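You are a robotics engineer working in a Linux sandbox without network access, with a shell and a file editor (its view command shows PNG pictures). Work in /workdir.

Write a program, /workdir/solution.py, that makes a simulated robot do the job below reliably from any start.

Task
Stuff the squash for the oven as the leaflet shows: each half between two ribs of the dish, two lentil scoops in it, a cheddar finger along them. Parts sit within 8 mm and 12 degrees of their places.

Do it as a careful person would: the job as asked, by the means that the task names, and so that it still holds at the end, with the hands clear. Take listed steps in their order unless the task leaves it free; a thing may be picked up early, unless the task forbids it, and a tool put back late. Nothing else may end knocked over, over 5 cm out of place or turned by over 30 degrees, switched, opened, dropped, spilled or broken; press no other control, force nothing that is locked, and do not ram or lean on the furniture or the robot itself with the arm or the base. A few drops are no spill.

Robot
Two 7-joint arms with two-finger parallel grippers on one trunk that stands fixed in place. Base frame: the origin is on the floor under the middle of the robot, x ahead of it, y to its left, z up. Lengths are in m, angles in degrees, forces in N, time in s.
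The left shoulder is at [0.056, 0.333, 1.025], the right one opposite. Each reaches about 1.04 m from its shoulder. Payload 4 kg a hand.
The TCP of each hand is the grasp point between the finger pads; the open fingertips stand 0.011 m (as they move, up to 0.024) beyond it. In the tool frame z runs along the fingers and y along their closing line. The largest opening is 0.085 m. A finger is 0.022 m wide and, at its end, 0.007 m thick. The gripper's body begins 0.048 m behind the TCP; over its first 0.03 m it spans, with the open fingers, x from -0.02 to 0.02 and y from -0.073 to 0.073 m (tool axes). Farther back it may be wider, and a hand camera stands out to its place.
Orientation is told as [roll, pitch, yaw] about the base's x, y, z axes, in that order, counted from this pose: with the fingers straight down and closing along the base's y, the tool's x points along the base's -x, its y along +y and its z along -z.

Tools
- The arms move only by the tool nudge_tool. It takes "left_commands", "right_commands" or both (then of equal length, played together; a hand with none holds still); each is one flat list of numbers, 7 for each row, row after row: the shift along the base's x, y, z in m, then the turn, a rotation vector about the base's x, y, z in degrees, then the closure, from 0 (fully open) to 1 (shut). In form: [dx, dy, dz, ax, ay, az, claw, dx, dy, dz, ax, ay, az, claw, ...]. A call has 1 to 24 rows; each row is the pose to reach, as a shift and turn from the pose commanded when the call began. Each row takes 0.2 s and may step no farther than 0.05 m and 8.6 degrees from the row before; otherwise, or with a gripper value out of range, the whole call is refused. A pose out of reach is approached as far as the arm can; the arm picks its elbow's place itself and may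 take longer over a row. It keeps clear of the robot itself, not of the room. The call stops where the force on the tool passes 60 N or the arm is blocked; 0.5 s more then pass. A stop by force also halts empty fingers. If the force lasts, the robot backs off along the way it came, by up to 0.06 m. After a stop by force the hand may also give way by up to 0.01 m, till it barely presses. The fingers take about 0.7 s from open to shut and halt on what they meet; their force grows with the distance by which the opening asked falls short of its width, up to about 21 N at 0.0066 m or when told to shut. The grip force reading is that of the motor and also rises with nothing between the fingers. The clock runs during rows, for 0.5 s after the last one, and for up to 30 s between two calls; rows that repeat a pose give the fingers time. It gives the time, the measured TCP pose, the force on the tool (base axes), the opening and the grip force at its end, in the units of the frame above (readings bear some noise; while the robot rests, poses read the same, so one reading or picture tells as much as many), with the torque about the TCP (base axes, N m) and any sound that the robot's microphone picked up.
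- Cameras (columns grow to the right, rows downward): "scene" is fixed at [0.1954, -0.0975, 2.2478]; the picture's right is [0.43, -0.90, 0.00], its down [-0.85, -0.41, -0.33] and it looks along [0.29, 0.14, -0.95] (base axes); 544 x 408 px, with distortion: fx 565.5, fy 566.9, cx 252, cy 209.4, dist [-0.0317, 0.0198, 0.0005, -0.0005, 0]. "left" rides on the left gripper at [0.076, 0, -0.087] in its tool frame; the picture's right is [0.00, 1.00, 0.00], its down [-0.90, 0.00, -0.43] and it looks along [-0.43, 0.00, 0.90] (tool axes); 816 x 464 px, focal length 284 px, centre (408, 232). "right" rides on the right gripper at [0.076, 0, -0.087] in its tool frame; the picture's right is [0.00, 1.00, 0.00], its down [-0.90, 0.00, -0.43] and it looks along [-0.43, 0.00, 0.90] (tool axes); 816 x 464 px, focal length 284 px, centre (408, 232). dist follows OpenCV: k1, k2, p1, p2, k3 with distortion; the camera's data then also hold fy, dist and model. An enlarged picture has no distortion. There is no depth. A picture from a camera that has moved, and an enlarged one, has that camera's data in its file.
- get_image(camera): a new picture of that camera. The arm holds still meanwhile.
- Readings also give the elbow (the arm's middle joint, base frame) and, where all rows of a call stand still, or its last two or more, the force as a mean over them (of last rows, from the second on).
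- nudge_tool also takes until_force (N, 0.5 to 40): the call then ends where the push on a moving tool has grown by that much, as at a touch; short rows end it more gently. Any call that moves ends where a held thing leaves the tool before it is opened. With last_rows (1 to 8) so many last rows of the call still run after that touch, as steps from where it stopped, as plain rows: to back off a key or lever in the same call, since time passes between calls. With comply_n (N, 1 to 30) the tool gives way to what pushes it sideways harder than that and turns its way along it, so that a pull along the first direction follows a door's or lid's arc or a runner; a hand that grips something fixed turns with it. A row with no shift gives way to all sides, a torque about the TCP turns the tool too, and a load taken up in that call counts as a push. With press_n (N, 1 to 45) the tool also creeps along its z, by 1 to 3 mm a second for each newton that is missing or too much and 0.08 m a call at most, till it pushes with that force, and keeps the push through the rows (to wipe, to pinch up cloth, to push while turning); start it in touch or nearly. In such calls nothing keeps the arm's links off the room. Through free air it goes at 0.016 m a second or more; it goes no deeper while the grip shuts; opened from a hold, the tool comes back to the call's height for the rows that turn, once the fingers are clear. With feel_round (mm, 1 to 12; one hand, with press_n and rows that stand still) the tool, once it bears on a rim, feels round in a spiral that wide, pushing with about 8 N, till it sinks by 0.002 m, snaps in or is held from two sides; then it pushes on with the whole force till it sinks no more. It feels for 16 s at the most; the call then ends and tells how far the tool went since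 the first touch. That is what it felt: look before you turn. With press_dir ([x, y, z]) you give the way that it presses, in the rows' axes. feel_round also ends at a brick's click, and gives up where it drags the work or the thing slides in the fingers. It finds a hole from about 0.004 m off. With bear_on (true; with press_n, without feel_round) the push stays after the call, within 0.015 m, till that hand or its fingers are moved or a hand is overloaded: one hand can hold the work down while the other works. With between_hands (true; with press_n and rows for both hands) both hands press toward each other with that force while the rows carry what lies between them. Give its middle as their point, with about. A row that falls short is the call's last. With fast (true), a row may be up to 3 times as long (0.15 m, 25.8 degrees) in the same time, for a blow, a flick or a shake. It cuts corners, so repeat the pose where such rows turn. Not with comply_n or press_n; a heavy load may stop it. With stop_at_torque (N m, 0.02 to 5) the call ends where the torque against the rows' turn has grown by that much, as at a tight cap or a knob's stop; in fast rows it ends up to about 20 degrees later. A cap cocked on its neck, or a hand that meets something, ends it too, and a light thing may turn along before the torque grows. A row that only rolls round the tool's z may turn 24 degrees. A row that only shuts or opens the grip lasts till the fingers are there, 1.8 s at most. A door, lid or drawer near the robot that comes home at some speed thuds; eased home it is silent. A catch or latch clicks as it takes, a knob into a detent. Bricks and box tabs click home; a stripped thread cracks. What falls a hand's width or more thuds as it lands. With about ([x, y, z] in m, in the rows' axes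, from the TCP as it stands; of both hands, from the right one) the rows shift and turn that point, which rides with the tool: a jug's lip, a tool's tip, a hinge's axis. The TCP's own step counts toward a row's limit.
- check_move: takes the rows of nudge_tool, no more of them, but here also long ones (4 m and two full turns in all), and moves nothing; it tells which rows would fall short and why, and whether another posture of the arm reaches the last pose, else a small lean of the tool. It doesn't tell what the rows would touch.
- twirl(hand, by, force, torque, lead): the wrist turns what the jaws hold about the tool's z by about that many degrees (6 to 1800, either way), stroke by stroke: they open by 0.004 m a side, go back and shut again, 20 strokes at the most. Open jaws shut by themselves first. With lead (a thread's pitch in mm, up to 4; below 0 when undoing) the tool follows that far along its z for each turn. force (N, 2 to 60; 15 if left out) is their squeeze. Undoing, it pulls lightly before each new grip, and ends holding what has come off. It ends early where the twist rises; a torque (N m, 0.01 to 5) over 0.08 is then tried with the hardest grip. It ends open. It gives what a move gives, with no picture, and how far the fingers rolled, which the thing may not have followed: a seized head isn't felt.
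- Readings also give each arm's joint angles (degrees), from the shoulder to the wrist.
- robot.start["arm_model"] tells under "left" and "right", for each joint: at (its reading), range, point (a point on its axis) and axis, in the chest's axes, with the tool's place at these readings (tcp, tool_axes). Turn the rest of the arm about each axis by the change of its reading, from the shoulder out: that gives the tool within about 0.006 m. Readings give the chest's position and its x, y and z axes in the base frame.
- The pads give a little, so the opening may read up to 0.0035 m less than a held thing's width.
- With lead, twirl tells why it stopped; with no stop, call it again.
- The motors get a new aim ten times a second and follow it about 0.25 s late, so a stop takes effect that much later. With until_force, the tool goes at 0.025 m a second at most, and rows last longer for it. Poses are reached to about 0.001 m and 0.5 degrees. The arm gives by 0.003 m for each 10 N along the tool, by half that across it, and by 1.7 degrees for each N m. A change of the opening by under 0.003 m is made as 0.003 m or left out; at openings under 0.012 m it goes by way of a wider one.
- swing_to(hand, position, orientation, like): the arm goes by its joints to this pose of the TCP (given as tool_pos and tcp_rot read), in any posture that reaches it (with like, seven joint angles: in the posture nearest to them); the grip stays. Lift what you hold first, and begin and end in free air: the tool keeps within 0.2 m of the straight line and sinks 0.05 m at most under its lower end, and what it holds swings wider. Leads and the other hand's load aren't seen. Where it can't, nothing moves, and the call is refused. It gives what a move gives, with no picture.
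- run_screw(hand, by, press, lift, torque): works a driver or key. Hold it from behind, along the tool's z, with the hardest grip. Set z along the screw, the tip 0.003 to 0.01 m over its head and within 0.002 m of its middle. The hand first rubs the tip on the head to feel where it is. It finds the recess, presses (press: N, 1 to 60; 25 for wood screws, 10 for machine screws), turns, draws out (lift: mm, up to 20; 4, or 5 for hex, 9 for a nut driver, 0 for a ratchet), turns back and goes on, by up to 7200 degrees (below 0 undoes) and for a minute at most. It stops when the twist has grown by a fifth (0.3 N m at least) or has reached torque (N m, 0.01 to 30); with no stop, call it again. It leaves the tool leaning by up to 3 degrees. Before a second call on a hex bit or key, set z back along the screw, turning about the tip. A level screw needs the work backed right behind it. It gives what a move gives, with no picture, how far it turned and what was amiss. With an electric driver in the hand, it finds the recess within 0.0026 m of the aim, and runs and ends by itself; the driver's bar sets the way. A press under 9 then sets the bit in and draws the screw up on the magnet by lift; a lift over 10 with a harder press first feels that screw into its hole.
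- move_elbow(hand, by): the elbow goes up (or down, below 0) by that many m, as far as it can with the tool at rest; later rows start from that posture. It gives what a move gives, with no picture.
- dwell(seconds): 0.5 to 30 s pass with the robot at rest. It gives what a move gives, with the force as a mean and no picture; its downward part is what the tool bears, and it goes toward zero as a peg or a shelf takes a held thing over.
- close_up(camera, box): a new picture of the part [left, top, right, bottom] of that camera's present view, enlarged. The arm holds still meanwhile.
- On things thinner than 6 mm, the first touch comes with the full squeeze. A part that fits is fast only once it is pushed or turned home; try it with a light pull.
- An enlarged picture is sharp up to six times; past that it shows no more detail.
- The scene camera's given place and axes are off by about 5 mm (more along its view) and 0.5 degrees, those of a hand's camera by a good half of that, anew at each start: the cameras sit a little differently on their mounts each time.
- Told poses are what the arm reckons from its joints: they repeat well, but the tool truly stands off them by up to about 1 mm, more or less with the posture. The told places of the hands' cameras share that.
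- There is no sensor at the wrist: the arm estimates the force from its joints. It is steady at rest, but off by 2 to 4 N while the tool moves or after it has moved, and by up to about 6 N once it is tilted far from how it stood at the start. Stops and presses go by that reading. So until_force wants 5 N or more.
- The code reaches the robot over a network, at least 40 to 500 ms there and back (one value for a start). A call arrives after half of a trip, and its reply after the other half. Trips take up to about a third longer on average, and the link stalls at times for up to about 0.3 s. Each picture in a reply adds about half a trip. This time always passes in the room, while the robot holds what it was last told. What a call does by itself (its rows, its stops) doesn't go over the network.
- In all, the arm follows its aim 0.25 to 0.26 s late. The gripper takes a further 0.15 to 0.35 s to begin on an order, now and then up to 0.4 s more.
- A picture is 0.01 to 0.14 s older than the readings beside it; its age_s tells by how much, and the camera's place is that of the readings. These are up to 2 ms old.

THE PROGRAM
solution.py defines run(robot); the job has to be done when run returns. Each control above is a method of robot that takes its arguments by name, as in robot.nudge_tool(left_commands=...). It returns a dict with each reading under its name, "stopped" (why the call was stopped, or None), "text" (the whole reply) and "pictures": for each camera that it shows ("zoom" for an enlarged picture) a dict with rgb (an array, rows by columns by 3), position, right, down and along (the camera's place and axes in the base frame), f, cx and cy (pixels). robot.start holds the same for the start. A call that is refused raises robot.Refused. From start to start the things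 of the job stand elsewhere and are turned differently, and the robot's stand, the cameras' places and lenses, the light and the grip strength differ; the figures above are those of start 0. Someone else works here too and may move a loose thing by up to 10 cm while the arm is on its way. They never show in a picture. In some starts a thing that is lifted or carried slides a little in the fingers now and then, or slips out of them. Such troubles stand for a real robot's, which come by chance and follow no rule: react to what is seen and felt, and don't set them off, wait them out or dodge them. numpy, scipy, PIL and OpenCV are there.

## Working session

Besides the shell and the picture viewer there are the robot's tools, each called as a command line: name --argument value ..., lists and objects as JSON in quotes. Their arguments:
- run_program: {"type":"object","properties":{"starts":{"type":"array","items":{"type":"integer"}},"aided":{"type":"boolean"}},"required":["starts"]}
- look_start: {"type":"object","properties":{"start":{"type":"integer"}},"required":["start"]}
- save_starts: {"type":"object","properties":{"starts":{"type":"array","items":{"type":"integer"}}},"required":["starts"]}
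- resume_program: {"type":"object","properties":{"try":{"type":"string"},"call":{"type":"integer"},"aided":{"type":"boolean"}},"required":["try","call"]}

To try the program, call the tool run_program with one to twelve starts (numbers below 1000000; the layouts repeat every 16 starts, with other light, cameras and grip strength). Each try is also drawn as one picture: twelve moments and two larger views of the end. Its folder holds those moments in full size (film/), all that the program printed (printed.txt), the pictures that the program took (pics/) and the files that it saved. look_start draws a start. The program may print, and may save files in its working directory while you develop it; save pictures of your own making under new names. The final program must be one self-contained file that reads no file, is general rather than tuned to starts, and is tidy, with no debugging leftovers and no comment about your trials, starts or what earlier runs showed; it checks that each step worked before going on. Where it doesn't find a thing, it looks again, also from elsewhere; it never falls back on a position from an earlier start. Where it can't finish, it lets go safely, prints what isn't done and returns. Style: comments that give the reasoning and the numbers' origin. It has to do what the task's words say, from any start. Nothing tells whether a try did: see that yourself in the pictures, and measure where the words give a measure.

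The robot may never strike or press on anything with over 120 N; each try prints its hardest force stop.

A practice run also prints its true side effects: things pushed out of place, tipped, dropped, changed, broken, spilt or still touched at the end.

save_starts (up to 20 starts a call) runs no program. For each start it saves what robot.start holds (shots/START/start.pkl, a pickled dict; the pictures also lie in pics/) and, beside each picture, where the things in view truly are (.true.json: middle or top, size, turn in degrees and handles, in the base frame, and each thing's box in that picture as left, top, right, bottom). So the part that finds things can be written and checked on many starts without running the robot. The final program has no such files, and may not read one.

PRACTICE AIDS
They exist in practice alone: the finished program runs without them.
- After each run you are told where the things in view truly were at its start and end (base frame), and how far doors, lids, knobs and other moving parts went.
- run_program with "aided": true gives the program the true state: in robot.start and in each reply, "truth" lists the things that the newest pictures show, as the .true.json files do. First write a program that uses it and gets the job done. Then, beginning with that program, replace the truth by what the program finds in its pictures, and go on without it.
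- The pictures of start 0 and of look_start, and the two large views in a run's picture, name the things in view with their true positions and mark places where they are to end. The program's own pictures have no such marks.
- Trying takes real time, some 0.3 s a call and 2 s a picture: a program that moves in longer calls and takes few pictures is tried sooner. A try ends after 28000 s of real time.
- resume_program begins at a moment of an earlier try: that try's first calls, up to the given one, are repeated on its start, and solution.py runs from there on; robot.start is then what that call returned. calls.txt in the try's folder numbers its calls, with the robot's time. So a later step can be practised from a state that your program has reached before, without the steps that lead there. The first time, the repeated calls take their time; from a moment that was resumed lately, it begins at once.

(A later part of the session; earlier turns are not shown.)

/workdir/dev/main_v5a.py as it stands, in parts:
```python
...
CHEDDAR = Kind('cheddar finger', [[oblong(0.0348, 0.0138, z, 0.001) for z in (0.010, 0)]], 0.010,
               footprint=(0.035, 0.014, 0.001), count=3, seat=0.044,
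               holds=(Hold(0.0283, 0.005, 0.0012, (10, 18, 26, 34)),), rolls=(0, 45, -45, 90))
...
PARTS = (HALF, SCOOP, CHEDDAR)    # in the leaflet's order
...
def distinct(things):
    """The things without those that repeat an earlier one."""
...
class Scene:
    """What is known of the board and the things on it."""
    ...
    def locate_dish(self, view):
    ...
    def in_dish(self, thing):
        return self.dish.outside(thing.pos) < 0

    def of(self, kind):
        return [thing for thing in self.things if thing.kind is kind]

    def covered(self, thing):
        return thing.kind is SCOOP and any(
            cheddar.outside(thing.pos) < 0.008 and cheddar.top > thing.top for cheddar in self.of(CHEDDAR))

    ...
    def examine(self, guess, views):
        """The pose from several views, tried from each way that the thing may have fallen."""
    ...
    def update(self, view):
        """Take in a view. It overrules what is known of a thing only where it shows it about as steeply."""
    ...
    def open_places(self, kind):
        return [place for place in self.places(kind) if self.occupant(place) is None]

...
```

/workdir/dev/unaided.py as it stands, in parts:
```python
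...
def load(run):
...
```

run_program --starts '[4000,4101,4202,4303,4404,4505,4606,4707,4808,4909,5010,5111]'

```text
start 4000: the program ran to its end; ended at 511 s after 318 calls; force stops 0; side effects: none; picture: runs/040_start4000/film.png
truly, at the start (base frame, m): hollow squash half middle [0.712, 0.455, 0.775], turned -90.0 degrees; lentil stuffing scoop middle [0.747, -0.095, 0.773], turned -90.0 degrees; lentil stuffing scoop middle [0.68, -0.077, 0.773], turned -76.0 degrees; cheddar finger middle [0.602, 0.425, 0.765], turned 0.0 degrees; hollow squash half middle [0.712, 0.372, 0.775], turned -90.0 degrees; lentil stuffing scoop middle [0.756, -0.155, 0.773], turned -68.0 degrees; lentil stuffing scoop middle [0.672, -0.165, 0.773], turned -90.0 degrees; cheddar finger middle [0.602, 0.31, 0.765], turned 0.0 degrees; hollow squash half middle [0.712, 0.289, 0.775], turned -90.0 degrees; lentil stuffing scoop middle [0.747, -0.235, 0.773], turned -90.0 degrees; lentil stuffing scoop middle [0.672, -0.235, 0.773], turned -90.0 degrees; cheddar finger middle [0.602, -0.165, 0.765], turned 0.0 degrees
truly, at the end (base frame, m): hollow squash half middle [0.693, 0.182, 0.78], turned -90.0 degrees; lentil stuffing scoop middle [0.71, 0.182, 0.79], turned -90.0 degrees; lentil stuffing scoop middle [0.678, 0.018, 0.79], turned -71.0 degrees; cheddar finger middle [0.694, 0.182, 0.809], turned 91.0 degrees; hollow squash half middle [0.693, 0.1, 0.78], turned -90.0 degrees; lentil stuffing scoop middle [0.675, 0.182, 0.79], turned -74.0 degrees; lentil stuffing scoop middle [0.71, 0.098, 0.79], turned -90.0 degrees; cheddar finger middle [0.693, 0.099, 0.809], turned 90.0 degrees; hollow squash half middle [0.694, 0.017, 0.78],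 turned -90.0 degrees; lentil stuffing scoop middle [0.674, 0.1, 0.79], turned -90.0 degrees; lentil stuffing scoop middle [0.711, 0.018, 0.79], turned -93.0 degrees; cheddar finger middle [0.695, 0.018, 0.809], turned -90.0 degrees; cream side plate middle [0.76, 0.658, 0.76], turned -8.0 degrees
All three halves are stuffed.

start 4101: the program ran to its end; ended at 389 s after 246 calls; force stops 0; side effects: none; picture: runs/040_start4101/film.png
truly, at the start (base frame, m): hollow squash half middle [0.712, 0.255, 0.775], turned -90.0 degrees; lentil stuffing scoop middle [0.747, -0.295, 0.773], turned -90.0 degrees; lentil stuffing scoop middle [0.666, -0.309, 0.773], turned -96.0 degrees; cheddar finger middle [0.583, 0.217, 0.765], turned 161.0 degrees; hollow squash half middle [0.712, 0.172, 0.775], turned -90.0 degrees; lentil stuffing scoop middle [0.747, -0.365, 0.773], turned -90.0 degrees; lentil stuffing scoop middle [0.672, -0.365, 0.773], turned -90.0 degrees; cheddar finger middle [0.588, 0.11, 0.765], turned -89.0 degrees; hollow squash half middle [0.712, 0.089, 0.775], turned -90.0 degrees; lentil stuffing scoop middle [0.747, -0.435, 0.773], turned -90.0 degrees; lentil stuffing scoop middle [0.672, -0.435, 0.773], turned -90.0 degrees; cheddar finger middle [0.602, -0.365, 0.765], turned 0.0 degrees; walnut carving board middle [0.672, -0.1, 0.755], turned -90.0 degrees; ribbed oven dish middle [0.694, -0.1, 0.773], turned -90.0 degrees
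truly, at the end (base frame, m): hollow squash half middle [0.693, -0.019, 0.78], turned -90.0 degrees; lentil stuffing scoop middle [0.71, -0.019, 0.79], turned -90.0 degrees; lentil stuffing scoop middle [0.674, -0.019, 0.79], turned -98.0 degrees; cheddar finger middle [0.694, -0.019, 0.809], turned 90.0 degrees; hollow squash half middle [0.694, -0.1, 0.78], turned -90.0 degrees; lentil stuffing scoop middle [0.708, -0.099, 0.79], turned -87.0 degrees; lentil stuffing scoop middle [0.676, -0.1, 0.79], turned -91.0 degrees; cheddar finger middle [0.693, -0.1, 0.809], turned -90.0 degrees; hollow squash half middle [0.693, -0.183, 0.78], turned -90.0 degrees; lentil stuffing scoop middle [0.711, -0.181, 0.79], turned -92.0 degrees; lentil stuffing scoop middle [0.674, -0.182, 0.79], turned -91.0 degrees; cheddar finger middle [0.694, -0.183, 0.809], turned -91.0 degrees; cream side plate middle [0.745, 0.448, 0.76], turned -10.0 degrees
All three halves are stuffed.

start 4202: the program ran to its end; ended at 422 s after 243 calls; force stops 0; side effects: none; picture: runs/040_start4202/film.png
truly, at the start (base frame, m): hollow squash half middle [0.712, 0.405, 0.775], turned -90.0 degrees; lentil stuffing scoop middle [0.747, -0.145, 0.773], turned -90.0 degrees; lentil stuffing scoop middle [0.672, -0.145, 0.773], turned -90.0 degrees; cheddar finger middle [0.602, 0.375, 0.765], turned 0.0 degrees; hollow squash half middle [0.712, 0.322, 0.775], turned -90.0 degrees; lentil stuffing scoop middle [0.747, -0.215, 0.773], turned -90.0 degrees; lentil stuffing scoop middle [0.672, -0.215, 0.773], turned -90.0 degrees; cheddar finger middle [0.602, 0.26, 0.765], turned 0.0 degrees; hollow squash half middle [0.712, 0.239, 0.775], turned -90.0 degrees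; lentil stuffing scoop middle [0.734, -0.269, 0.773], turned -128.0 degrees; lentil stuffing scoop middle [0.672, -0.285, 0.773], turned -90.0 degrees; cheddar finger middle [0.593, -0.217, 0.765], turned -161.0 degrees; walnut carving board middle [0.672, 0.05, 0.755], turned -90.0 degrees; ribbed oven dish middle [0.694, 0.05, 0.773], turned -90.0 degrees; squash leaflet middle [0.928, -0.121, 0.883], turned -89.0 degrees
truly, at the end (base frame, m): hollow squash half middle [0.693, 0.131, 0.78], turned -90.0 degrees; lentil stuffing scoop middle [0.675, 0.132, 0.79], turned -90.0 degrees; lentil stuffing scoop middle [0.71, 0.131, 0.79], turned -90.0 degrees; cheddar finger middle [0.694, 0.131, 0.809], turned 91.0 degrees; hollow squash half middle [0.692, 0.049, 0.78], turned -90.0 degrees; lentil stuffing scoop middle [0.71, 0.049, 0.79], turned -120.0 degrees; lentil stuffing scoop middle [0.674, 0.049, 0.79], turned -90.0 degrees; cheddar finger middle [0.693, 0.05, 0.809], turned 90.0 degrees; hollow squash half middle [0.693, -0.033, 0.78], turned -90.0 degrees; lentil stuffing scoop middle [0.71, -0.035, 0.79], turned -132.0 degrees; lentil stuffing scoop middle [0.675, -0.032, 0.79], turned -90.0 degrees; cheddar finger middle [0.694, -0.034, 0.809], turned -90.0 degrees; cream side plate middle [0.754, 0.612, 0.76], turned -7.0 degrees
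All three halves are stuffed.

start 4303: the program ran to its end; ended at 530 s after 297 calls; force stops 0; side effects: none; picture: runs/040_start4303/film.png
truly, at the start (base frame, m): hollow squash half middle [0.712, 0.305, 0.775], turned -90.0 degrees; lentil stuffing scoop middle [0.747, -0.245, 0.773], turned -90.0 degrees; lentil stuffing scoop middle [0.672, -0.245, 0.773], turned -90.0 degrees; cheddar finger middle [0.602, 0.275, 0.765], turned 0.0 degrees; hollow squash half middle [0.712, 0.222, 0.775], turned -90.0 degrees; lentil stuffing scoop middle [0.747, -0.315, 0.773], turned -90.0 degrees; lentil stuffing scoop middle [0.672, -0.315, 0.773], turned -90.0 degrees; cheddar finger middle [0.602, 0.16, 0.765], turned 0.0 degrees; hollow squash half middle [0.712, 0.139, 0.775], turned -90.0 degrees; lentil stuffing scoop middle [0.766, -0.366, 0.773], turned -53.0 degrees; lentil stuffing scoop middle [0.672, -0.385, 0.773], turned -90.0 degrees; cheddar finger middle [0.602, -0.315, 0.765], turned 0.0 degrees; walnut carving board middle [0.672, -0.05, 0.755], turned -90.0 degrees; ribbed oven dish middle [0.694, -0.05, 0.773], turned -90.0 degrees
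truly, at the end (base frame, m): hollow squash half middle [0.693, 0.031, 0.78], turned -90.0 degrees; lentil stuffing scoop middle [0.675, 0.031, 0.79], turned -91.0 degrees; lentil stuffing scoop middle [0.711, 0.031, 0.79], turned -90.0 degrees; cheddar finger middle [0.693, 0.031, 0.809], turned 90.0 degrees; hollow squash half middle [0.692, -0.051, 0.78], turned -90.0 degrees; lentil stuffing scoop middle [0.709, -0.05, 0.79], turned -90.0 degrees; lentil stuffing scoop middle [0.674, -0.05, 0.79], turned -90.0 degrees; cheddar finger middle [0.693, -0.051, 0.809], turned 90.0 degrees; hollow squash half middle [0.693, -0.132, 0.78], turned -90.0 degrees; lentil stuffing scoop middle [0.708, -0.131, 0.79], turned -55.0 degrees; lentil stuffing scoop middle [0.675, -0.133, 0.79], turned -91.0 degrees; cheddar finger middle [0.695, -0.133, 0.809], turned -90.0 degrees; cream side plate middle [0.703, 0.53, 0.76], turned 32.0 degrees
All three halves are stuffed.

start 4404: the program ran to its end; ended at 381 s after 245 calls; force stops 0; side effects: none; picture: runs/040_start4404/film.png
truly, at the start (base frame, m): hollow squash half middle [0.662, 0.405, 0.775], turned -90.0 degrees; lentil stuffing scoop middle [0.697, -0.145, 0.773], turned -90.0 degrees; lentil stuffing scoop middle [0.622, -0.145, 0.773], turned -90.0 degrees; cheddar finger middle [0.552, 0.375, 0.765], turned 0.0 degrees; hollow squash half middle [0.662, 0.322, 0.775], turned -90.0 degrees; lentil stuffing scoop middle [0.697, -0.215, 0.773], turned -90.0 degrees; lentil stuffing scoop middle [0.622, -0.215, 0.773], turned -90.0 degrees; cheddar finger middle [0.552, 0.26, 0.765], turned 0.0 degrees; hollow squash half middle [0.662, 0.239, 0.775], turned -90.0 degrees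; lentil stuffing scoop middle [0.697, -0.285, 0.773], turned -90.0 degrees; lentil stuffing scoop middle [0.622, -0.285, 0.773], turned -90.0 degrees; cheddar finger middle [0.532, -0.224, 0.765], turned -67.0 degrees; ribbed oven dish middle [0.644, 0.05, 0.773], turned -90.0 degrees; walnut carving board middle [0.622, 0.05, 0.755], turned -90.0 degrees; squash leaflet middle [0.882, -0.117, 0.883], turned -94.0 degrees
truly, at the end (base frame, m): hollow squash half middle [0.642, 0.131, 0.78], turned -90.0 degrees; lentil stuffing scoop middle [0.624, 0.131, 0.79], turned -91.0 degrees; lentil stuffing scoop middle [0.66, 0.129, 0.79], turned -90.0 degrees; cheddar finger middle [0.644, 0.132, 0.809], turned 91.0 degrees; hollow squash half middle [0.644, 0.051, 0.78], turned -90.0 degrees; lentil stuffing scoop middle [0.661, 0.05, 0.79], turned -90.0 degrees; lentil stuffing scoop middle [0.625, 0.05, 0.79], turned -89.0 degrees; cheddar finger middle [0.645, 0.051, 0.809], turned 90.0 degrees; hollow squash half middle [0.643, -0.032, 0.78], turned -90.0 degrees; lentil stuffing scoop middle [0.663, -0.032, 0.79], turned -89.0 degrees; lentil stuffing scoop middle [0.625, -0.032, 0.79], turned -90.0 degrees; cheddar finger middle [0.644, -0.032, 0.809], turned -90.0 degrees; cream side plate middle [0.698, 0.611, 0.76], turned 8.0 degrees
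All three halves are stuffed.

start 4505: the program ran to its end; ended at 440 s after 246 calls; force stops 0; side effects: none; picture: runs/040_start4505/film.png
truly, at the start (base frame, m): hollow squash half middle [0.662, 0.405, 0.775], turned -90.0 degrees; lentil stuffing scoop middle [0.689, -0.152, 0.773], turned 116.0 degrees; lentil stuffing scoop middle [0.633, -0.157, 0.773], turned -67.0 degrees; cheddar finger middle [0.552, 0.375, 0.765], turned 0.0 degrees; hollow squash half middle [0.662, 0.322, 0.775], turned -90.0 degrees; lentil stuffing scoop middle [0.697, -0.215, 0.773], turned -90.0 degrees; lentil stuffing scoop middle [0.635, -0.21, 0.773], turned -7.0 degrees; cheddar finger middle [0.566, 0.244, 0.765], turned -10.0 degrees; hollow squash half middle [0.662, 0.239, 0.775], turned -90.0 degrees; lentil stuffing scoop middle [0.697, -0.285, 0.773], turned -90.0 degrees; lentil stuffing scoop middle [0.622, -0.285, 0.773], turned -90.0 degrees; cheddar finger middle [0.552, -0.215, 0.765], turned 0.0 degrees; cream side plate middle [0.65, 0.631, 0.76], turned 16.0 degrees; walnut carving board middle [0.622, 0.05, 0.755], turned -90.0 degrees; ribbed oven dish middle [0.644, 0.05, 0.773], turned -90.0 degrees; dinner fork middle [0.855, 0.217, 0.772], turned 19.0 degrees
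truly, at the end (base frame, m): hollow squash half middle [0.643, 0.132, 0.78], turned -90.0 degrees; lentil stuffing scoop middle [0.661, 0.133, 0.79], turned 115.0 degrees; lentil stuffing scoop middle [0.625, 0.133, 0.79], turned -108.0 degrees; cheddar finger middle [0.644, 0.133, 0.809], turned 91.0 degrees; hollow squash half middle [0.644, 0.051, 0.78], turned -90.0 degrees; lentil stuffing scoop middle [0.625, 0.051, 0.79], turned -90.0 degrees; lentil stuffing scoop middle [0.661, 0.049, 0.79], turned -11.0 degrees; cheddar finger middle [0.644, 0.051, 0.809], turned 90.0 degrees; hollow squash half middle [0.643, -0.033, 0.78], turned -90.0 degrees; lentil stuffing scoop middle [0.66, -0.035, 0.79], turned -91.0 degrees; lentil stuffing scoop middle [0.626, -0.033, 0.79], turned -90.0 degrees; cheddar finger middle [0.645, -0.033, 0.809], turned -90.0 degrees; cream side plate middle [0.65, 0.631, 0.76], turned 16.0 degrees
All three halves are stuffed.

start 4606: the program ran to its end; ended at 388 s after 247 calls; force stops 0; side effects: none; picture: runs/040_start4606/film.png
truly, at the start (base frame, m): hollow squash half middle [0.612, 0.405, 0.775], turned -90.0 degrees; lentil stuffing scoop middle [0.647, -0.145, 0.773], turned -90.0 degrees; lentil stuffing scoop middle [0.572, -0.145, 0.773], turned -90.0 degrees; cheddar finger middle [0.502, 0.375, 0.765], turned 0.0 degrees; hollow squash half middle [0.612, 0.322, 0.775], turned -90.0 degrees; lentil stuffing scoop middle [0.643, -0.208, 0.773], turned 106.0 degrees; lentil stuffing scoop middle [0.572, -0.215, 0.773], turned -90.0 degrees; cheddar finger middle [0.502, 0.26, 0.765], turned 0.0 degrees; hollow squash half middle [0.612, 0.239, 0.775], turned -90.0 degrees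; lentil stuffing scoop middle [0.647, -0.285, 0.773], turned -90.0 degrees; lentil stuffing scoop middle [0.572, -0.285, 0.773], turned -90.0 degrees; cheddar finger middle [0.502, -0.215, 0.765], turned 0.0 degrees; ribbed oven dish middle [0.594, 0.05, 0.773], turned -90.0 degrees; walnut carving board middle [0.572, 0.05, 0.755], turned -90.0 degrees; dinner fork middle [0.805, 0.217, 0.772], turned 19.0 degrees; cream side plate middle [0.615, 0.567, 0.76], turned 1.0 degrees
truly, at the end (base frame, m): hollow squash half middle [0.593, 0.132, 0.78], turned -90.0 degrees; lentil stuffing scoop middle [0.611, 0.131, 0.79], turned -91.0 degrees; lentil stuffing scoop middle [0.576, 0.132, 0.79], turned -90.0 degrees; cheddar finger middle [0.595, 0.132, 0.809], turned 91.0 degrees; hollow squash half middle [0.593, 0.05, 0.78], turned -90.0 degrees; lentil stuffing scoop middle [0.61, 0.051, 0.79], turned 103.0 degrees; lentil stuffing scoop middle [0.575, 0.049, 0.79], turned -90.0 degrees; cheddar finger middle [0.595, 0.051, 0.809], turned 90.0 degrees; hollow squash half middle [0.592, -0.032, 0.78], turned -90.0 degrees; lentil stuffing scoop middle [0.61, -0.034, 0.79], turned -90.0 degrees; lentil stuffing scoop middle [0.575, -0.033, 0.79], turned -90.0 degrees; cheddar finger middle [0.594, -0.032, 0.809], turned -90.0 degrees; cream side plate middle [0.615, 0.567, 0.76], turned 1.0 degrees
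All three halves are stuffed.

start 4707: the program ran to its end; ended at 410 s after 262 calls; force stops 0; side effects: none; picture: runs/040_start4707/film.png
truly, at the start (base frame, m): hollow squash half middle [0.612, 0.355, 0.775], turned -90.0 degrees; lentil stuffing scoop middle [0.647, -0.195, 0.773], turned -90.0 degrees; lentil stuffing scoop middle [0.572, -0.195, 0.773], turned -90.0 degrees; cheddar finger middle [0.485, 0.319, 0.765], turned -4.0 degrees; hollow squash half middle [0.612, 0.272, 0.775], turned -90.0 degrees; lentil stuffing scoop middle [0.647, -0.265, 0.773], turned -90.0 degrees; lentil stuffing scoop middle [0.572, -0.265, 0.773], turned -90.0 degrees; cheddar finger middle [0.49, 0.22, 0.765], turned -38.0 degrees; hollow squash half middle [0.612, 0.189, 0.775], turned -90.0 degrees; lentil stuffing scoop middle [0.647, -0.335, 0.773], turned -90.0 degrees; lentil stuffing scoop middle [0.561, -0.326, 0.773], turned 115.0 degrees; cheddar finger middle [0.5, -0.278, 0.765], turned 167.0 degrees; ribbed oven dish middle [0.594, 0.0, 0.773], turned -90.0 degrees; walnut carving board middle [0.572, 0.0, 0.755], turned -90.0 degrees; cream side plate middle [0.598, 0.543, 0.76], turned 0.0 degrees; dinner fork middle [0.805, 0.167, 0.772], turned 19.0 degrees
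truly, at the end (base frame, m): hollow squash half middle [0.593, 0.082, 0.78], turned -90.0 degrees; lentil stuffing scoop middle [0.609, 0.08, 0.79], turned -90.0 degrees; lentil stuffing scoop middle [0.575, 0.082, 0.79], turned -90.0 degrees; cheddar finger middle [0.594, 0.082, 0.809], turned 90.0 degrees; hollow squash half middle [0.592, 0.0, 0.78], turned -91.0 degrees; lentil stuffing scoop middle [0.574, -0.001, 0.79], turned -91.0 degrees; lentil stuffing scoop middle [0.608, -0.001, 0.79], turned -91.0 degrees; cheddar finger middle [0.593, -0.001, 0.809], turned -91.0 degrees; hollow squash half middle [0.593, -0.082, 0.78], turned -90.0 degrees; lentil stuffing scoop middle [0.574, -0.082, 0.79], turned -91.0 degrees; lentil stuffing scoop middle [0.611, -0.082, 0.79], turned 114.0 degrees; cheddar finger middle [0.594, -0.082, 0.809], turned 90.0 degrees; cream side plate middle [0.598, 0.543, 0.76], turned 0.0 degrees
All three halves are stuffed.

start 4808: the program ran to its end; ended at 409 s after 244 calls; force stops 0; side effects: none; picture: runs/040_start4808/film.png
truly, at the start (base frame, m): hollow squash half middle [0.662, 0.405, 0.775], turned -90.0 degrees; lentil stuffing scoop middle [0.697, -0.145, 0.773], turned -90.0 degrees; lentil stuffing scoop middle [0.622, -0.145, 0.773], turned -90.0 degrees; cheddar finger middle [0.537, 0.359, 0.765], turned 56.0 degrees; hollow squash half middle [0.662, 0.322, 0.775], turned -90.0 degrees; lentil stuffing scoop middle [0.684, -0.215, 0.773], turned -159.0 degrees; lentil stuffing scoop middle [0.622, -0.215, 0.773], turned -90.0 degrees; cheddar finger middle [0.552, 0.26, 0.765], turned 0.0 degrees; hollow squash half middle [0.662, 0.239, 0.775], turned -90.0 degrees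; lentil stuffing scoop middle [0.697, -0.285, 0.773], turned -90.0 degrees; lentil stuffing scoop middle [0.622, -0.285, 0.773], turned -90.0 degrees; cheddar finger middle [0.552, -0.215, 0.765], turned 0.0 degrees; ribbed oven dish middle [0.644, 0.05, 0.773], turned -90.0 degrees; walnut carving board middle [0.622, 0.05, 0.755], turned -90.0 degrees; squash leaflet middle [0.867, -0.116, 0.883], turned -88.0 degrees
truly, at the end (base frame, m): hollow squash half middle [0.643, 0.132, 0.78], turned -90.0 degrees; lentil stuffing scoop middle [0.624, 0.131, 0.79], turned -91.0 degrees; lentil stuffing scoop middle [0.66, 0.131, 0.79], turned -91.0 degrees; cheddar finger middle [0.644, 0.131, 0.809], turned 90.0 degrees; hollow squash half middle [0.643, 0.049, 0.78], turned -90.0 degrees; lentil stuffing scoop middle [0.66, 0.051, 0.79], turned -164.0 degrees; lentil stuffing scoop middle [0.625, 0.049, 0.79], turned -91.0 degrees; cheddar finger middle [0.643, 0.05, 0.809], turned 89.0 degrees; hollow squash half middle [0.643, -0.033, 0.78], turned -90.0 degrees; lentil stuffing scoop middle [0.66, -0.033, 0.79], turned -90.0 degrees; lentil stuffing scoop middle [0.625, -0.033, 0.79], turned -90.0 degrees; cheddar finger middle [0.644, -0.034, 0.809], turned -90.0 degrees; cream side plate middle [0.649, 0.607, 0.76], turned -22.0 degrees
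All three halves are stuffed.

start 4909: the program ran to its end; ended at 492 s after 312 calls; force stops 0; side effects: none; picture: runs/040_start4909/film.png
truly, at the start (base frame, m): hollow squash half middle [0.662, 0.405, 0.775], turned -90.0 degrees; lentil stuffing scoop middle [0.697, -0.145, 0.773], turned -90.0 degrees; lentil stuffing scoop middle [0.622, -0.145, 0.773], turned -90.0 degrees; cheddar finger middle [0.552, 0.375, 0.765], turned 0.0 degrees; hollow squash half middle [0.662, 0.322, 0.775], turned -90.0 degrees; lentil stuffing scoop middle [0.694, -0.198, 0.773], turned -160.0 degrees; lentil stuffing scoop middle [0.622, -0.215, 0.773], turned -90.0 degrees; cheddar finger middle [0.542, 0.274, 0.765], turned 47.0 degrees; hollow squash half middle [0.662, 0.239, 0.775], turned -90.0 degrees; lentil stuffing scoop middle [0.697, -0.285, 0.773], turned -90.0 degrees; lentil stuffing scoop middle [0.62, -0.268, 0.773], turned -62.0 degrees; cheddar finger middle [0.552, -0.215, 0.765], turned 0.0 degrees; walnut carving board middle [0.622, 0.05, 0.755], turned -90.0 degrees; ribbed oven dish middle [0.644, 0.05, 0.773], turned -90.0 degrees
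truly, at the end (base frame, m): hollow squash half middle [0.643, 0.132, 0.78], turned -90.0 degrees; lentil stuffing scoop middle [0.66, 0.13, 0.79], turned -136.0 degrees; lentil stuffing scoop middle [0.626, 0.132, 0.79], turned -90.0 degrees; cheddar finger middle [0.644, 0.132, 0.809], turned 91.0 degrees; hollow squash half middle [0.644, 0.049, 0.78], turned -90.0 degrees; lentil stuffing scoop middle [0.66, 0.048, 0.79], turned -166.0 degrees; lentil stuffing scoop middle [0.626, 0.05, 0.79], turned -135.0 degrees; cheddar finger middle [0.645, 0.05, 0.809], turned 90.0 degrees; hollow squash half middle [0.644, -0.033, 0.78], turned -90.0 degrees; lentil stuffing scoop middle [0.625, -0.034, 0.79], turned -90.0 degrees; lentil stuffing scoop middle [0.661, -0.033, 0.79], turned -62.0 degrees; cheddar finger middle [0.645, -0.033, 0.809], turned -90.0 degrees; cream side plate middle [0.734, 0.615, 0.76], turned -15.0 degrees
All three halves are stuffed.

start 5010: the program ran to its end; ended at 471 s after 277 calls; force stops 0; side effects: none; picture: runs/040_start5010/film.png
truly, at the start (base frame, m): hollow squash half middle [0.662, 0.355, 0.775], turned -90.0 degrees; lentil stuffing scoop middle [0.703, -0.214, 0.773], turned 85.0 degrees; lentil stuffing scoop middle [0.622, -0.195, 0.773], turned -90.0 degrees; cheddar finger middle [0.552, 0.325, 0.765], turned 0.0 degrees; hollow squash half middle [0.662, 0.272, 0.775], turned -90.0 degrees; lentil stuffing scoop middle [0.697, -0.265, 0.773], turned -90.0 degrees; lentil stuffing scoop middle [0.622, -0.265, 0.773], turned -90.0 degrees; cheddar finger middle [0.552, 0.21, 0.765], turned 0.0 degrees; hollow squash half middle [0.662, 0.189, 0.775], turned -90.0 degrees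; lentil stuffing scoop middle [0.697, -0.335, 0.773], turned -90.0 degrees; lentil stuffing scoop middle [0.622, -0.335, 0.773], turned -90.0 degrees; cheddar finger middle [0.552, -0.265, 0.765], turned 0.0 degrees; ribbed oven dish middle [0.644, 0.0, 0.773], turned -90.0 degrees; walnut carving board middle [0.622, 0.0, 0.755], turned -90.0 degrees; squash leaflet middle [0.864, -0.166, 0.883], turned -90.0 degrees
truly, at the end (base frame, m): hollow squash half middle [0.643, 0.082, 0.78], turned -90.0 degrees; lentil stuffing scoop middle [0.625, 0.083, 0.79], turned 45.0 degrees; lentil stuffing scoop middle [0.661, 0.082, 0.79], turned -90.0 degrees; cheddar finger middle [0.643, 0.082, 0.809], turned 91.0 degrees; hollow squash half middle [0.643, 0.001, 0.78], turned -90.0 degrees; lentil stuffing scoop middle [0.625, 0.0, 0.79], turned -90.0 degrees; lentil stuffing scoop middle [0.66, 0.002, 0.79], turned -90.0 degrees; cheddar finger middle [0.643, 0.0, 0.809], turned 90.0 degrees; hollow squash half middle [0.644, -0.083, 0.78], turned -90.0 degrees; lentil stuffing scoop middle [0.657, -0.086, 0.79], turned -89.0 degrees; lentil stuffing scoop middle [0.625, -0.084, 0.79], turned -97.0 degrees; cheddar finger middle [0.644, -0.083, 0.809], turned -90.0 degrees; cream side plate middle [0.657, 0.55, 0.76], turned 4.0 degrees
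All three halves are stuffed.

start 5111: the program ran to its end; ended at 401 s after 247 calls; force stops 0; side effects: none; picture: runs/040_start5111/film.png
truly, at the start (base frame, m): hollow squash half middle [0.612, 0.355, 0.775], turned -90.0 degrees; lentil stuffing scoop middle [0.647, -0.195, 0.773], turned -90.0 degrees; lentil stuffing scoop middle [0.572, -0.195, 0.773], turned -90.0 degrees; cheddar finger middle [0.502, 0.325, 0.765], turned 0.0 degrees; hollow squash half middle [0.612, 0.272, 0.775], turned -90.0 degrees; lentil stuffing scoop middle [0.647, -0.265, 0.773], turned -90.0 degrees; lentil stuffing scoop middle [0.558, -0.277, 0.773], turned 59.0 degrees; cheddar finger middle [0.502, 0.21, 0.765], turned 0.0 degrees; hollow squash half middle [0.612, 0.189, 0.775], turned -90.0 degrees; lentil stuffing scoop middle [0.66, -0.32, 0.773], turned 106.0 degrees; lentil stuffing scoop middle [0.572, -0.335, 0.773], turned -90.0 degrees; cheddar finger middle [0.502, -0.265, 0.765], turned 0.0 degrees; ribbed oven dish middle [0.594, 0.0, 0.773], turned -90.0 degrees; walnut carving board middle [0.572, 0.0, 0.755], turned -90.0 degrees
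truly, at the end (base frame, m): hollow squash half middle [0.593, 0.083, 0.78], turned -90.0 degrees; lentil stuffing scoop middle [0.611, 0.083, 0.79], turned -91.0 degrees; lentil stuffing scoop middle [0.575, 0.083, 0.79], turned -90.0 degrees; cheddar finger middle [0.594, 0.084, 0.809], turned 91.0 degrees; hollow squash half middle [0.592, 0.001, 0.78], turned -90.0 degrees; lentil stuffing scoop middle [0.606, -0.001, 0.79], turned -89.0 degrees; lentil stuffing scoop middle [0.574, 0.001, 0.79], turned 59.0 degrees; cheddar finger middle [0.593, 0.002, 0.809], turned 90.0 degrees; hollow squash half middle [0.593, -0.082, 0.78], turned -90.0 degrees; lentil stuffing scoop middle [0.611, -0.082, 0.79], turned 104.0 degrees; lentil stuffing scoop middle [0.575, -0.081, 0.79], turned -90.0 degrees; cheddar finger middle [0.594, -0.083, 0.809], turned -89.0 degrees; cream side plate middle [0.708, 0.535, 0.76], turned -7.0 degrees
All three halves are stuffed.
```

```bash
cd /workdir && cat dev/seq.py; ls runs/040_start4000 | head; sed -n 1,12p runs/040_start4000/calls.txt | cut -c1-200; cat runs/040_start4000/printed.txt | head -5
```

```text
import sys,glob,cv2,numpy as np
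ims=[]
for a in sys.argv[2:]:
    st,ns=a.split(':')
    for n in ns.split(','):
        f=glob.glob('/workdir/runs/%s_start%s/pics/%03d_*.png'%(sys.argv[1],st,int(n)))[0]
        im=cv2.imread(f)[:400,150:670]; im=cv2.resize(im,(390,300),interpolation=cv2.INTER_AREA); cv2.putText(im,'%s:%s'%(st,n),(5,20),0,0.6,(255,0,255),2); ims.append(im)
while len(ims)%4: ims.append(ims[0]*0)
cv2.imwrite('/tmp/a.png',np.vstack([np.hstack(ims[i:i+4]) for i in range(0,len(ims),4)]))
calls.txt
film
film.png
pics
printed.txt
solution.py
1 5.4 s nudge_tool
2 8.2 s nudge_tool
3 13.5 s nudge_tool
4 16.2 s nudge_tool
5 18.4 s nudge_tool
6 22.7 s nudge_tool
7 22.8 s get_image
8 27.1 s nudge_tool
9 31.3 s nudge_tool
10 31.3 s get_image
11 31.5 s get_image
12 35.3 s nudge_tool
All three halves are stuffed.
```

```bash
cd /workdir && cat > dev/surveys.py <<'EOF'
"""surveys.py RUN : the pictures that begin each survey, with the four before them"""
import sys,glob,json,numpy as np
from scipy.spatial.transform import Rotation as Rot
s,c=np.sin(np.radians(25.5)),np.cos(np.radians(25.5)); A=np.array([[0,1,0],[-c,0,-s],[-s,0,c]])
def poses(d):
    out=[]
    for f in sorted(glob.glob(d+'/pics/*.json'))[3:]:
        p=json.load(open(f)); n,side=f.split('/')[-1][:-5].split('_')
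        rot=Rot.from_matrix(np.array([p['right'],p['down'],p['along']]).T@A)
        out.append((int(n),side[0],p['position']-rot.apply([0.076,0,-0.087])))
    return out
if __name__=='__main__':
  for d in sorted(glob.glob('/workdir/runs/%s_*'%sys.argv[1])):
    P=poses(d); S=[i for i,p in enumerate(P) if abs(p[2][2]-0.92)<0.004 and abs(P[i-1][2][2]-0.91)>0.004]
    print(d.split('start')[1],'surveys',len(S)+1,' | '.join('%d<-%s'%(P[i][0],','.join('%d'%q[0] for q in P[i-4:i])) for i in S))
EOF
python3 dev/surveys.py 040
```

```text
4000 surveys 7 77<-59,63,66,68 | 113<-98,104,106,111 | 137<-123,126,128,130 | 245<-232,237,240,242 | 280<-264,271,273,277 | 347<-333,339,341,345
4101 surveys 4 83<-66,72,75,81 | 202<-187,193,195,199 | 269<-256,261,263,267
4202 surveys 4 83<-67,73,76,80 | 200<-186,191,194,198 | 268<-254,260,262,266
4303 surveys 6 91<-75,81,84,88 | 207<-193,199,201,205 | 230<-217,219,222,224 | 294<-276,280,284,286 | 326<-312,318,320,324
4404 surveys 4 83<-66,72,75,81 | 201<-186,192,194,199 | 269<-255,261,263,267
4505 surveys 4 84<-68,74,77,81 | 205<-190,196,198,202 | 273<-259,264,266,271
4606 surveys 4 82<-66,72,75,79 | 203<-189,195,197,201 | 271<-257,263,265,269
4707 surveys 4 98<-82,89,91,96 | 217<-203,208,210,215 | 287<-274,279,281,285
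4808 surveys 4 82<-66,72,75,79 | 199<-185,190,193,197 | 269<-255,261,263,267
4909 surveys 7 67<-54,57,62,64 | 104<-88,94,97,102 | 225<-211,216,218,223 | 285<-268,272,276,279 | 318<-303,309,312,316 | 332<-324,326,328,330
5010 surveys 5 91<-75,81,84,88 | 210<-196,201,204,208 | 253<-234,238,243,245 | 305<-291,296,298,303
5111 surveys 4 82<-66,72,75,79 | 201<-187,193,195,199 | 272<-258,263,266,270
```

```bash
cd /workdir && python3 - <<'EOF'
import sys; sys.path.insert(0,'dev')
from surveys import *
for st,a,b in ((4000,18,80),(4000,113,150),(4000,245,295),(4303,18,50),(4303,207,310),(4707,10,50),(4909,18,80),(4909,225,340),(5010,18,50),(5010,210,270)):
    print(st,' '.join('%d%s(%.2f,%.2f,%.2f)'%(n,s,*p) for n,s,p in poses('runs/040_start%d'%st) if a<=n<=b).replace('0.','.'))
EOF
```

```text
4000 21r(.64,-.15,.99) 25l(.65,.29,.86) 28l(.71,.29,.83) 34l(.69,.01,.84) 38l(.69,.02,.80) 44l(.63,.02,.86) 46l(.65,.37,.86) 49l(.71,.37,.83) 55l(.69,.10,.84) 59l(.69,.10,.80) 63l(.64,.10,.86) 66l(.65,.45,.86) 68l(.71,.45,.83) 77l(.64,.10,.92) 79l(.64,.35,.99)
4000 113l(.64,.10,.92) 115l(.64,.35,.99) 119r(.63,-.15,.99) 121r(.63,.02,.86) 123r(.63,.10,.86) 126r(.64,.18,.86) 128r(.62,-.08,.86) 130r(.67,-.08,.82) 137r(.63,.10,.92) 139r(.63,-.15,.99) 143l(.64,.35,.99) 145l(.64,.18,.86) 147l(.64,.10,.86) 149l(.64,.02,.86)
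4000 245r(.64,.10,.92) 247r(.64,-.15,.99) 250l(.64,.35,.99) 253l(.64,.18,.86) 255l(.64,.10,.86) 257l(.64,.02,.86) 261r(.59,-.17,.86) 264r(.64,-.17,.82) 271r(.67,.02,.84) 273r(.67,.02,.82) 277r(.63,.02,.86) 280r(.64,.10,.92) 282r(.63,-.15,.99) 285l(.64,.35,.99) 287l(.64,.18,.86) 289l(.64,.10,.86) 291l(.64,.02,.86) 294l(.54,.31,.86)
4303 18l(.64,.20,.99) 22r(.64,-.30,.99) 26l(.65,.14,.86) 28l(.65,.22,.86) 30l(.58,.14,.86) 33l(.66,.06,.85) 35l(.71,.14,.82) 42l(.69,-.13,.83) 45l(.69,-.13,.80) 50l(.64,-.13,.86)
4303 207r(.64,-.05,.92) 209r(.64,-.30,.99) 213l(.64,.20,.99) 215l(.64,.03,.86) 217l(.64,-.05,.86) 219l(.64,-.13,.86) 222l(.54,.16,.86) 224l(.60,.16,.81) 230l(.64,-.05,.92) 233l(.64,.20,.99) 236r(.64,-.30,.99) 238r(.63,-.13,.86) 240r(.63,-.05,.86) 243r(.63,.03,.86) 247l(.54,.16,.86) 250l(.60,.16,.81) 255l(.70,-.05,.84) 257l(.70,-.05,.84) 261l(.64,-.05,.86) 266r(.55,-.32,.86) 268r(.60,-.32,.81) 273r(.70,-.13,.85) 276r(.70,-.13,.83) 280r(.64,-.13,.86) 284l(.54,.27,.86) 286l(.60,.27,.81) 294l(.64,-.05,.92) 296l(.64,.20,.99) 299r(.64,-.30,.99) 302r(.63,-.13,.86) 304r(.63,-.05,.86) 306r(.63,.03,.86) 310l(.56,.23,.86)
4707 10r(.44,.00,1.05) 14l(.44,.00,1.05) 15l(.44,.00,1.05) 18l(.53,.25,.99) 22r(.53,-.25,.99) 26l(.55,.19,.86) 28l(.61,.19,.82) 32l(.53,.00,.92) 34l(.53,.25,.99) 38r(.53,-.25,.99) 42l(.52,.19,.86) 45l(.58,.19,.82)
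4909 18l(.59,.30,.99) 22r(.59,-.20,.99) 26l(.61,.24,.86) 28l(.66,.24,.82) 34l(.64,-.03,.83) 38l(.64,-.03,.80) 43l(.59,-.03,.86) 46l(.61,.32,.86) 48l(.66,.32,.83) 54l(.64,.05,.84) 57l(.64,.05,.80) 62l(.59,.05,.86) 64l(.60,.41,.86) 67l(.59,.05,.92) 69l(.59,.30,.99) 73r(.59,-.20,.99) 76r(.59,-.03,.86) 78r(.59,.05,.86) 80r(.59,.13,.86)
4909 225r(.58,.05,.92) 227r(.59,-.20,.99) 230l(.59,.30,.99) 232l(.58,.14,.86) 235l(.58,.05,.86) 237l(.58,-.03,.86) 239l(.49,.27,.86) 241l(.54,.27,.81) 247l(.65,.05,.84) 249l(.65,.05,.83) 253l(.58,.05,.86) 258r(.49,-.21,.86) 260r(.55,-.21,.81) 266r(.65,-.03,.85) 268r(.65,-.03,.83) 272r(.59,-.03,.86) 276l(.50,.37,.86) 279l(.55,.37,.81) 285l(.58,.05,.92) 287l(.59,.30,.99) 290r(.59,-.20,.99) 293r(.59,-.03,.86) 295r(.59,.05,.86) 297r(.59,.13,.86) 301l(.50,.38,.86) 303l(.56,.38,.81) 309l(.64,.13,.85) 312l(.65,.13,.83) 316l(.59,.13,.86) 318l(.59,.05,.92) 320l(.59,.30,.99) 324r(.59,-.20,.99) 326r(.59,-.03,.86) 328r(.59,.05,.86) 330r(.59,.13,.86) 332r(.59,.05,.92) 334r(.59,-.12,.91) 336r(.59,-.24,.91) 338r(.59,-.36,.91)
5010 18l(.59,.25,.99) 22r(.59,-.25,.99) 26l(.60,.19,.86) 28l(.60,.27,.86) 30l(.54,.19,.86) 33l(.60,.11,.86) 35l(.66,.19,.82) 41l(.64,-.08,.83) 45l(.64,-.08,.80)
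5010 210r(.59,.00,.92) 212r(.59,-.25,.99) 216l(.59,.25,.99) 218l(.59,.08,.86) 220l(.59,.00,.86) 222l(.59,-.08,.86) 224l(.49,.21,.86) 227l(.55,.21,.81) 232l(.65,.00,.84) 234l(.64,.00,.83) 238l(.59,.00,.86) 243r(.49,-.27,.86) 245r(.55,-.26,.81) 253r(.58,.00,.92) 255r(.59,-.25,.99) 258l(.59,.25,.99) 261l(.59,.08,.86) 263l(.59,.00,.86) 265l(.59,-.08,.86) 269r(.50,-.25,.86)
```

```bash
cd /workdir && python3 dev/seq.py 040 4000:68,79,130,139 4303:224,233,286,296 4909:279,287 5010:245,255 4707:26,28 4909:64,69
```

```text
(no output)
```

View /tmp/a.png

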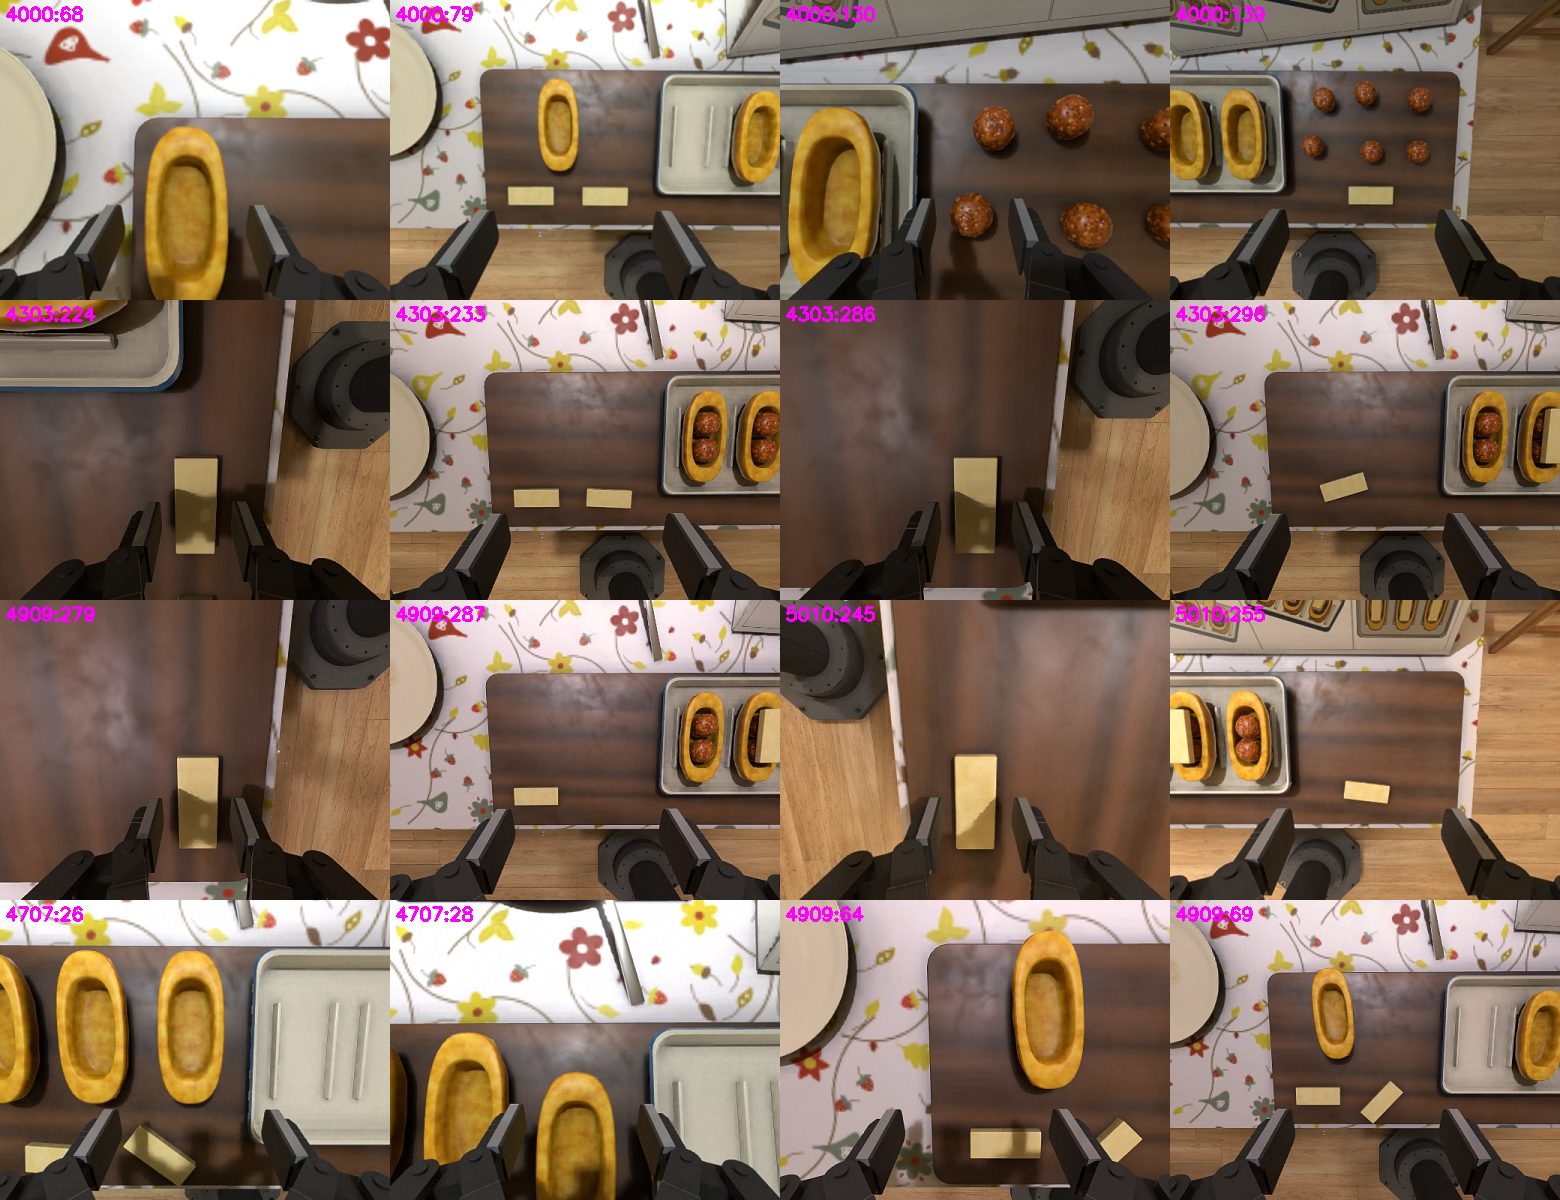

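```bash
cd /workdir && cat > /tmp/t3.py <<'EOF'
import sys; sys.path.insert(0,'/workdir/dev')
from unaided import *
np.set_printoptions(suppress=True)
fm=lambda t:'%s %s y%.1f t%.0f m%.2f s%.2f'%(t.kind.name[-5:],(t.pos*1000).round(1),t.yaw,t.tilt,t.match,t.seen)
ims=[]
for run,first,pre,later in (('040_start4000',15,(245,253,255,257),[(277,),(280,287,289,291)]),('040_start4909',15,(225,232,235,237),[(253,),(272,),(285,293,295,297),(316,),(318,326,328,330)])):
    V=load(run); v=lambda n:V[n][0]()
    first=max(n for n in V if n<=first)
    sc=Scene(); sc.locate_dish(v(first)); print(run,'level',sc.level); sc.level=0.7605
    for g in [pre]+later:
        vs=[v(n) for n in g]; sc.locate_dish(vs[0]); sl=vs[1:] or vs
        for w in sl: sc.update(w)
        if len(g)>1: sc.things=distinct([sc.examine(t,sl) if sc.in_dish(t) and not sc.covered(t) else t for t in sc.things])
        print(g,[fm(t) for t in sc.things if sc.in_dish(t) and (t.kind is CHEDDAR or t.tilt>5 or t.match<0.7 and not sc.covered(t))],[len(sc.of(k)) for k in PARTS],[len(sc.open_places(k)) for k in PARTS])
EOF
python3 /tmp/t3.py; python3 dev/seq.py 040 4000:264,271,277,291 4909:316,326,328,330; tail -n 22 runs/040_start4909/calls.txt | tr '\n' ';'
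```

```text
040_start4000 level 0.7588659971091628
(245, 253, 255, 257) [] [3, 5, 2] [0, 1, 3]
(277,) [] [3, 6, 2] [0, 0, 3]
(280, 287, 289, 291) ['scoop [679.5  16.9 790.8] y17.2 t0 m0.70 s1.00', 'scoop [713.3  16.8 791. ] y0.9 t0 m0.67 s1.00'] [3, 6, 2] [0, 0, 3]
040_start4909 level 0.7587348919870693
(225, 232, 235, 237) [] [3, 6, 2] [0, 0, 3]
(253,) ['inger [646.6  50.8 809.4] y0.4 t0 m0.97 s1.00'] [3, 4, 3] [0, 2, 2]
(272,) ['inger [646.6  50.8 809.4] y0.4 t0 m0.97 s1.00', 'inger [644.7 -31.  809.6] y0.2 t0 m0.89 s1.00'] [3, 2, 4] [0, 4, 1]
(285, 293, 295, 297) ['inger [645.  -30.6 809.4] y0.1 t0 m0.93 s1.00', 'inger [644.4  52.4 809. ] y0.9 t0 m0.96 s1.00'] [3, 2, 4] [0, 4, 1]
(316,) ['inger [645.  -30.6 809.4] y0.1 t0 m0.93 s1.00', 'inger [644.4  52.4 809. ] y0.9 t0 m0.96 s1.00', 'inger [646.2 131.9 809.3] y0.7 t0 m0.97 s1.00'] [3, 0, 5] [0, 6, 0]
(318, 326, 328, 330) ['inger [645.2 -30.7 809.3] y0.1 t0 m0.95 s1.00', 'inger [644.5  52.3 808.7] y0.9 t0 m0.93 s1.00', 'inger [643.4 133.6 809.5] y0.7 t0 m0.91 s1.00'] [3, 0, 5] [0, 6, 0]
291 461.6 s nudge_tool;292 461.6 s get_image;293 463.8 s nudge_tool;294 463.8 s get_image;295 465.9 s nudge_tool;296 466.0 s get_image;297 467.4 s nudge_tool;298 469.8 s nudge_tool;299 473.0 s nudge_tool;300 473.0 s get_image;301 475.2 s nudge_tool;302 475.2 s get_image;303 477.4 s nudge_tool;304 477.5 s get_image;305 480.8 s nudge_tool;306 480.8 s get_image;307 483.0 s nudge_tool;308 483.1 s get_image;309 485.3 s nudge_tool;310 485.4 s get_image;311 487.7 s nudge_tool;312 492.2 s nudge_tool;
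```

View /tmp/a.png

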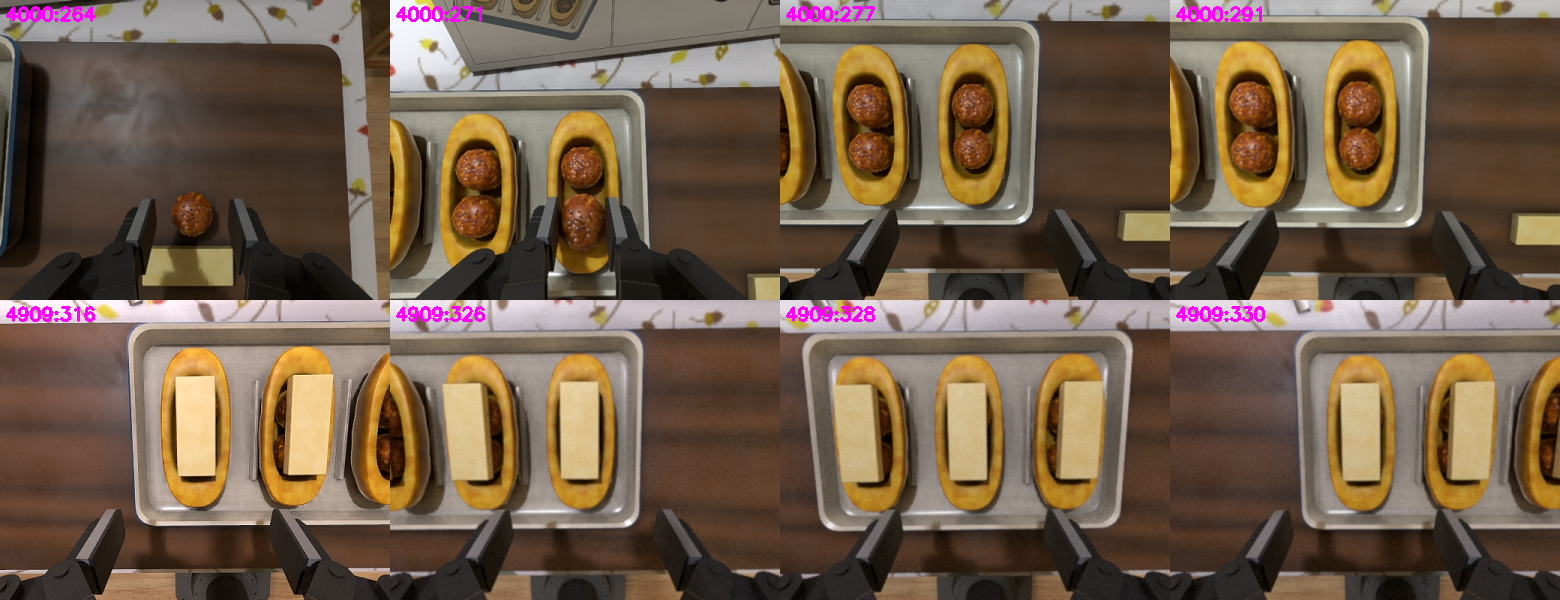

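```bash
cd /workdir && cat dev/main.py dev/log.py > solution.py; python3 - <<'EOF'
import sys; sys.path.insert(0,'dev')
from surveys import *
for st,a,b in ((4000,215,247),):
    print(st,' '.join('%d%s(%.2f,%.2f,%.2f)'%(n,s,*p) for n,s,p in poses('runs/040_start%d'%st) if a<=n<=b).replace('0.','.'))
EOF
```

```text
4000 216r(.67,.10,.82) 220r(.64,.10,.86) 222r(.61,-.23,.86) 225r(.67,-.24,.82) 230r(.70,.02,.84) 232r(.71,.02,.82) 237r(.63,.02,.86) 240r(.62,-.08,.86) 242r(.67,-.08,.82) 245r(.64,.10,.92) 247r(.64,-.15,.99)
```

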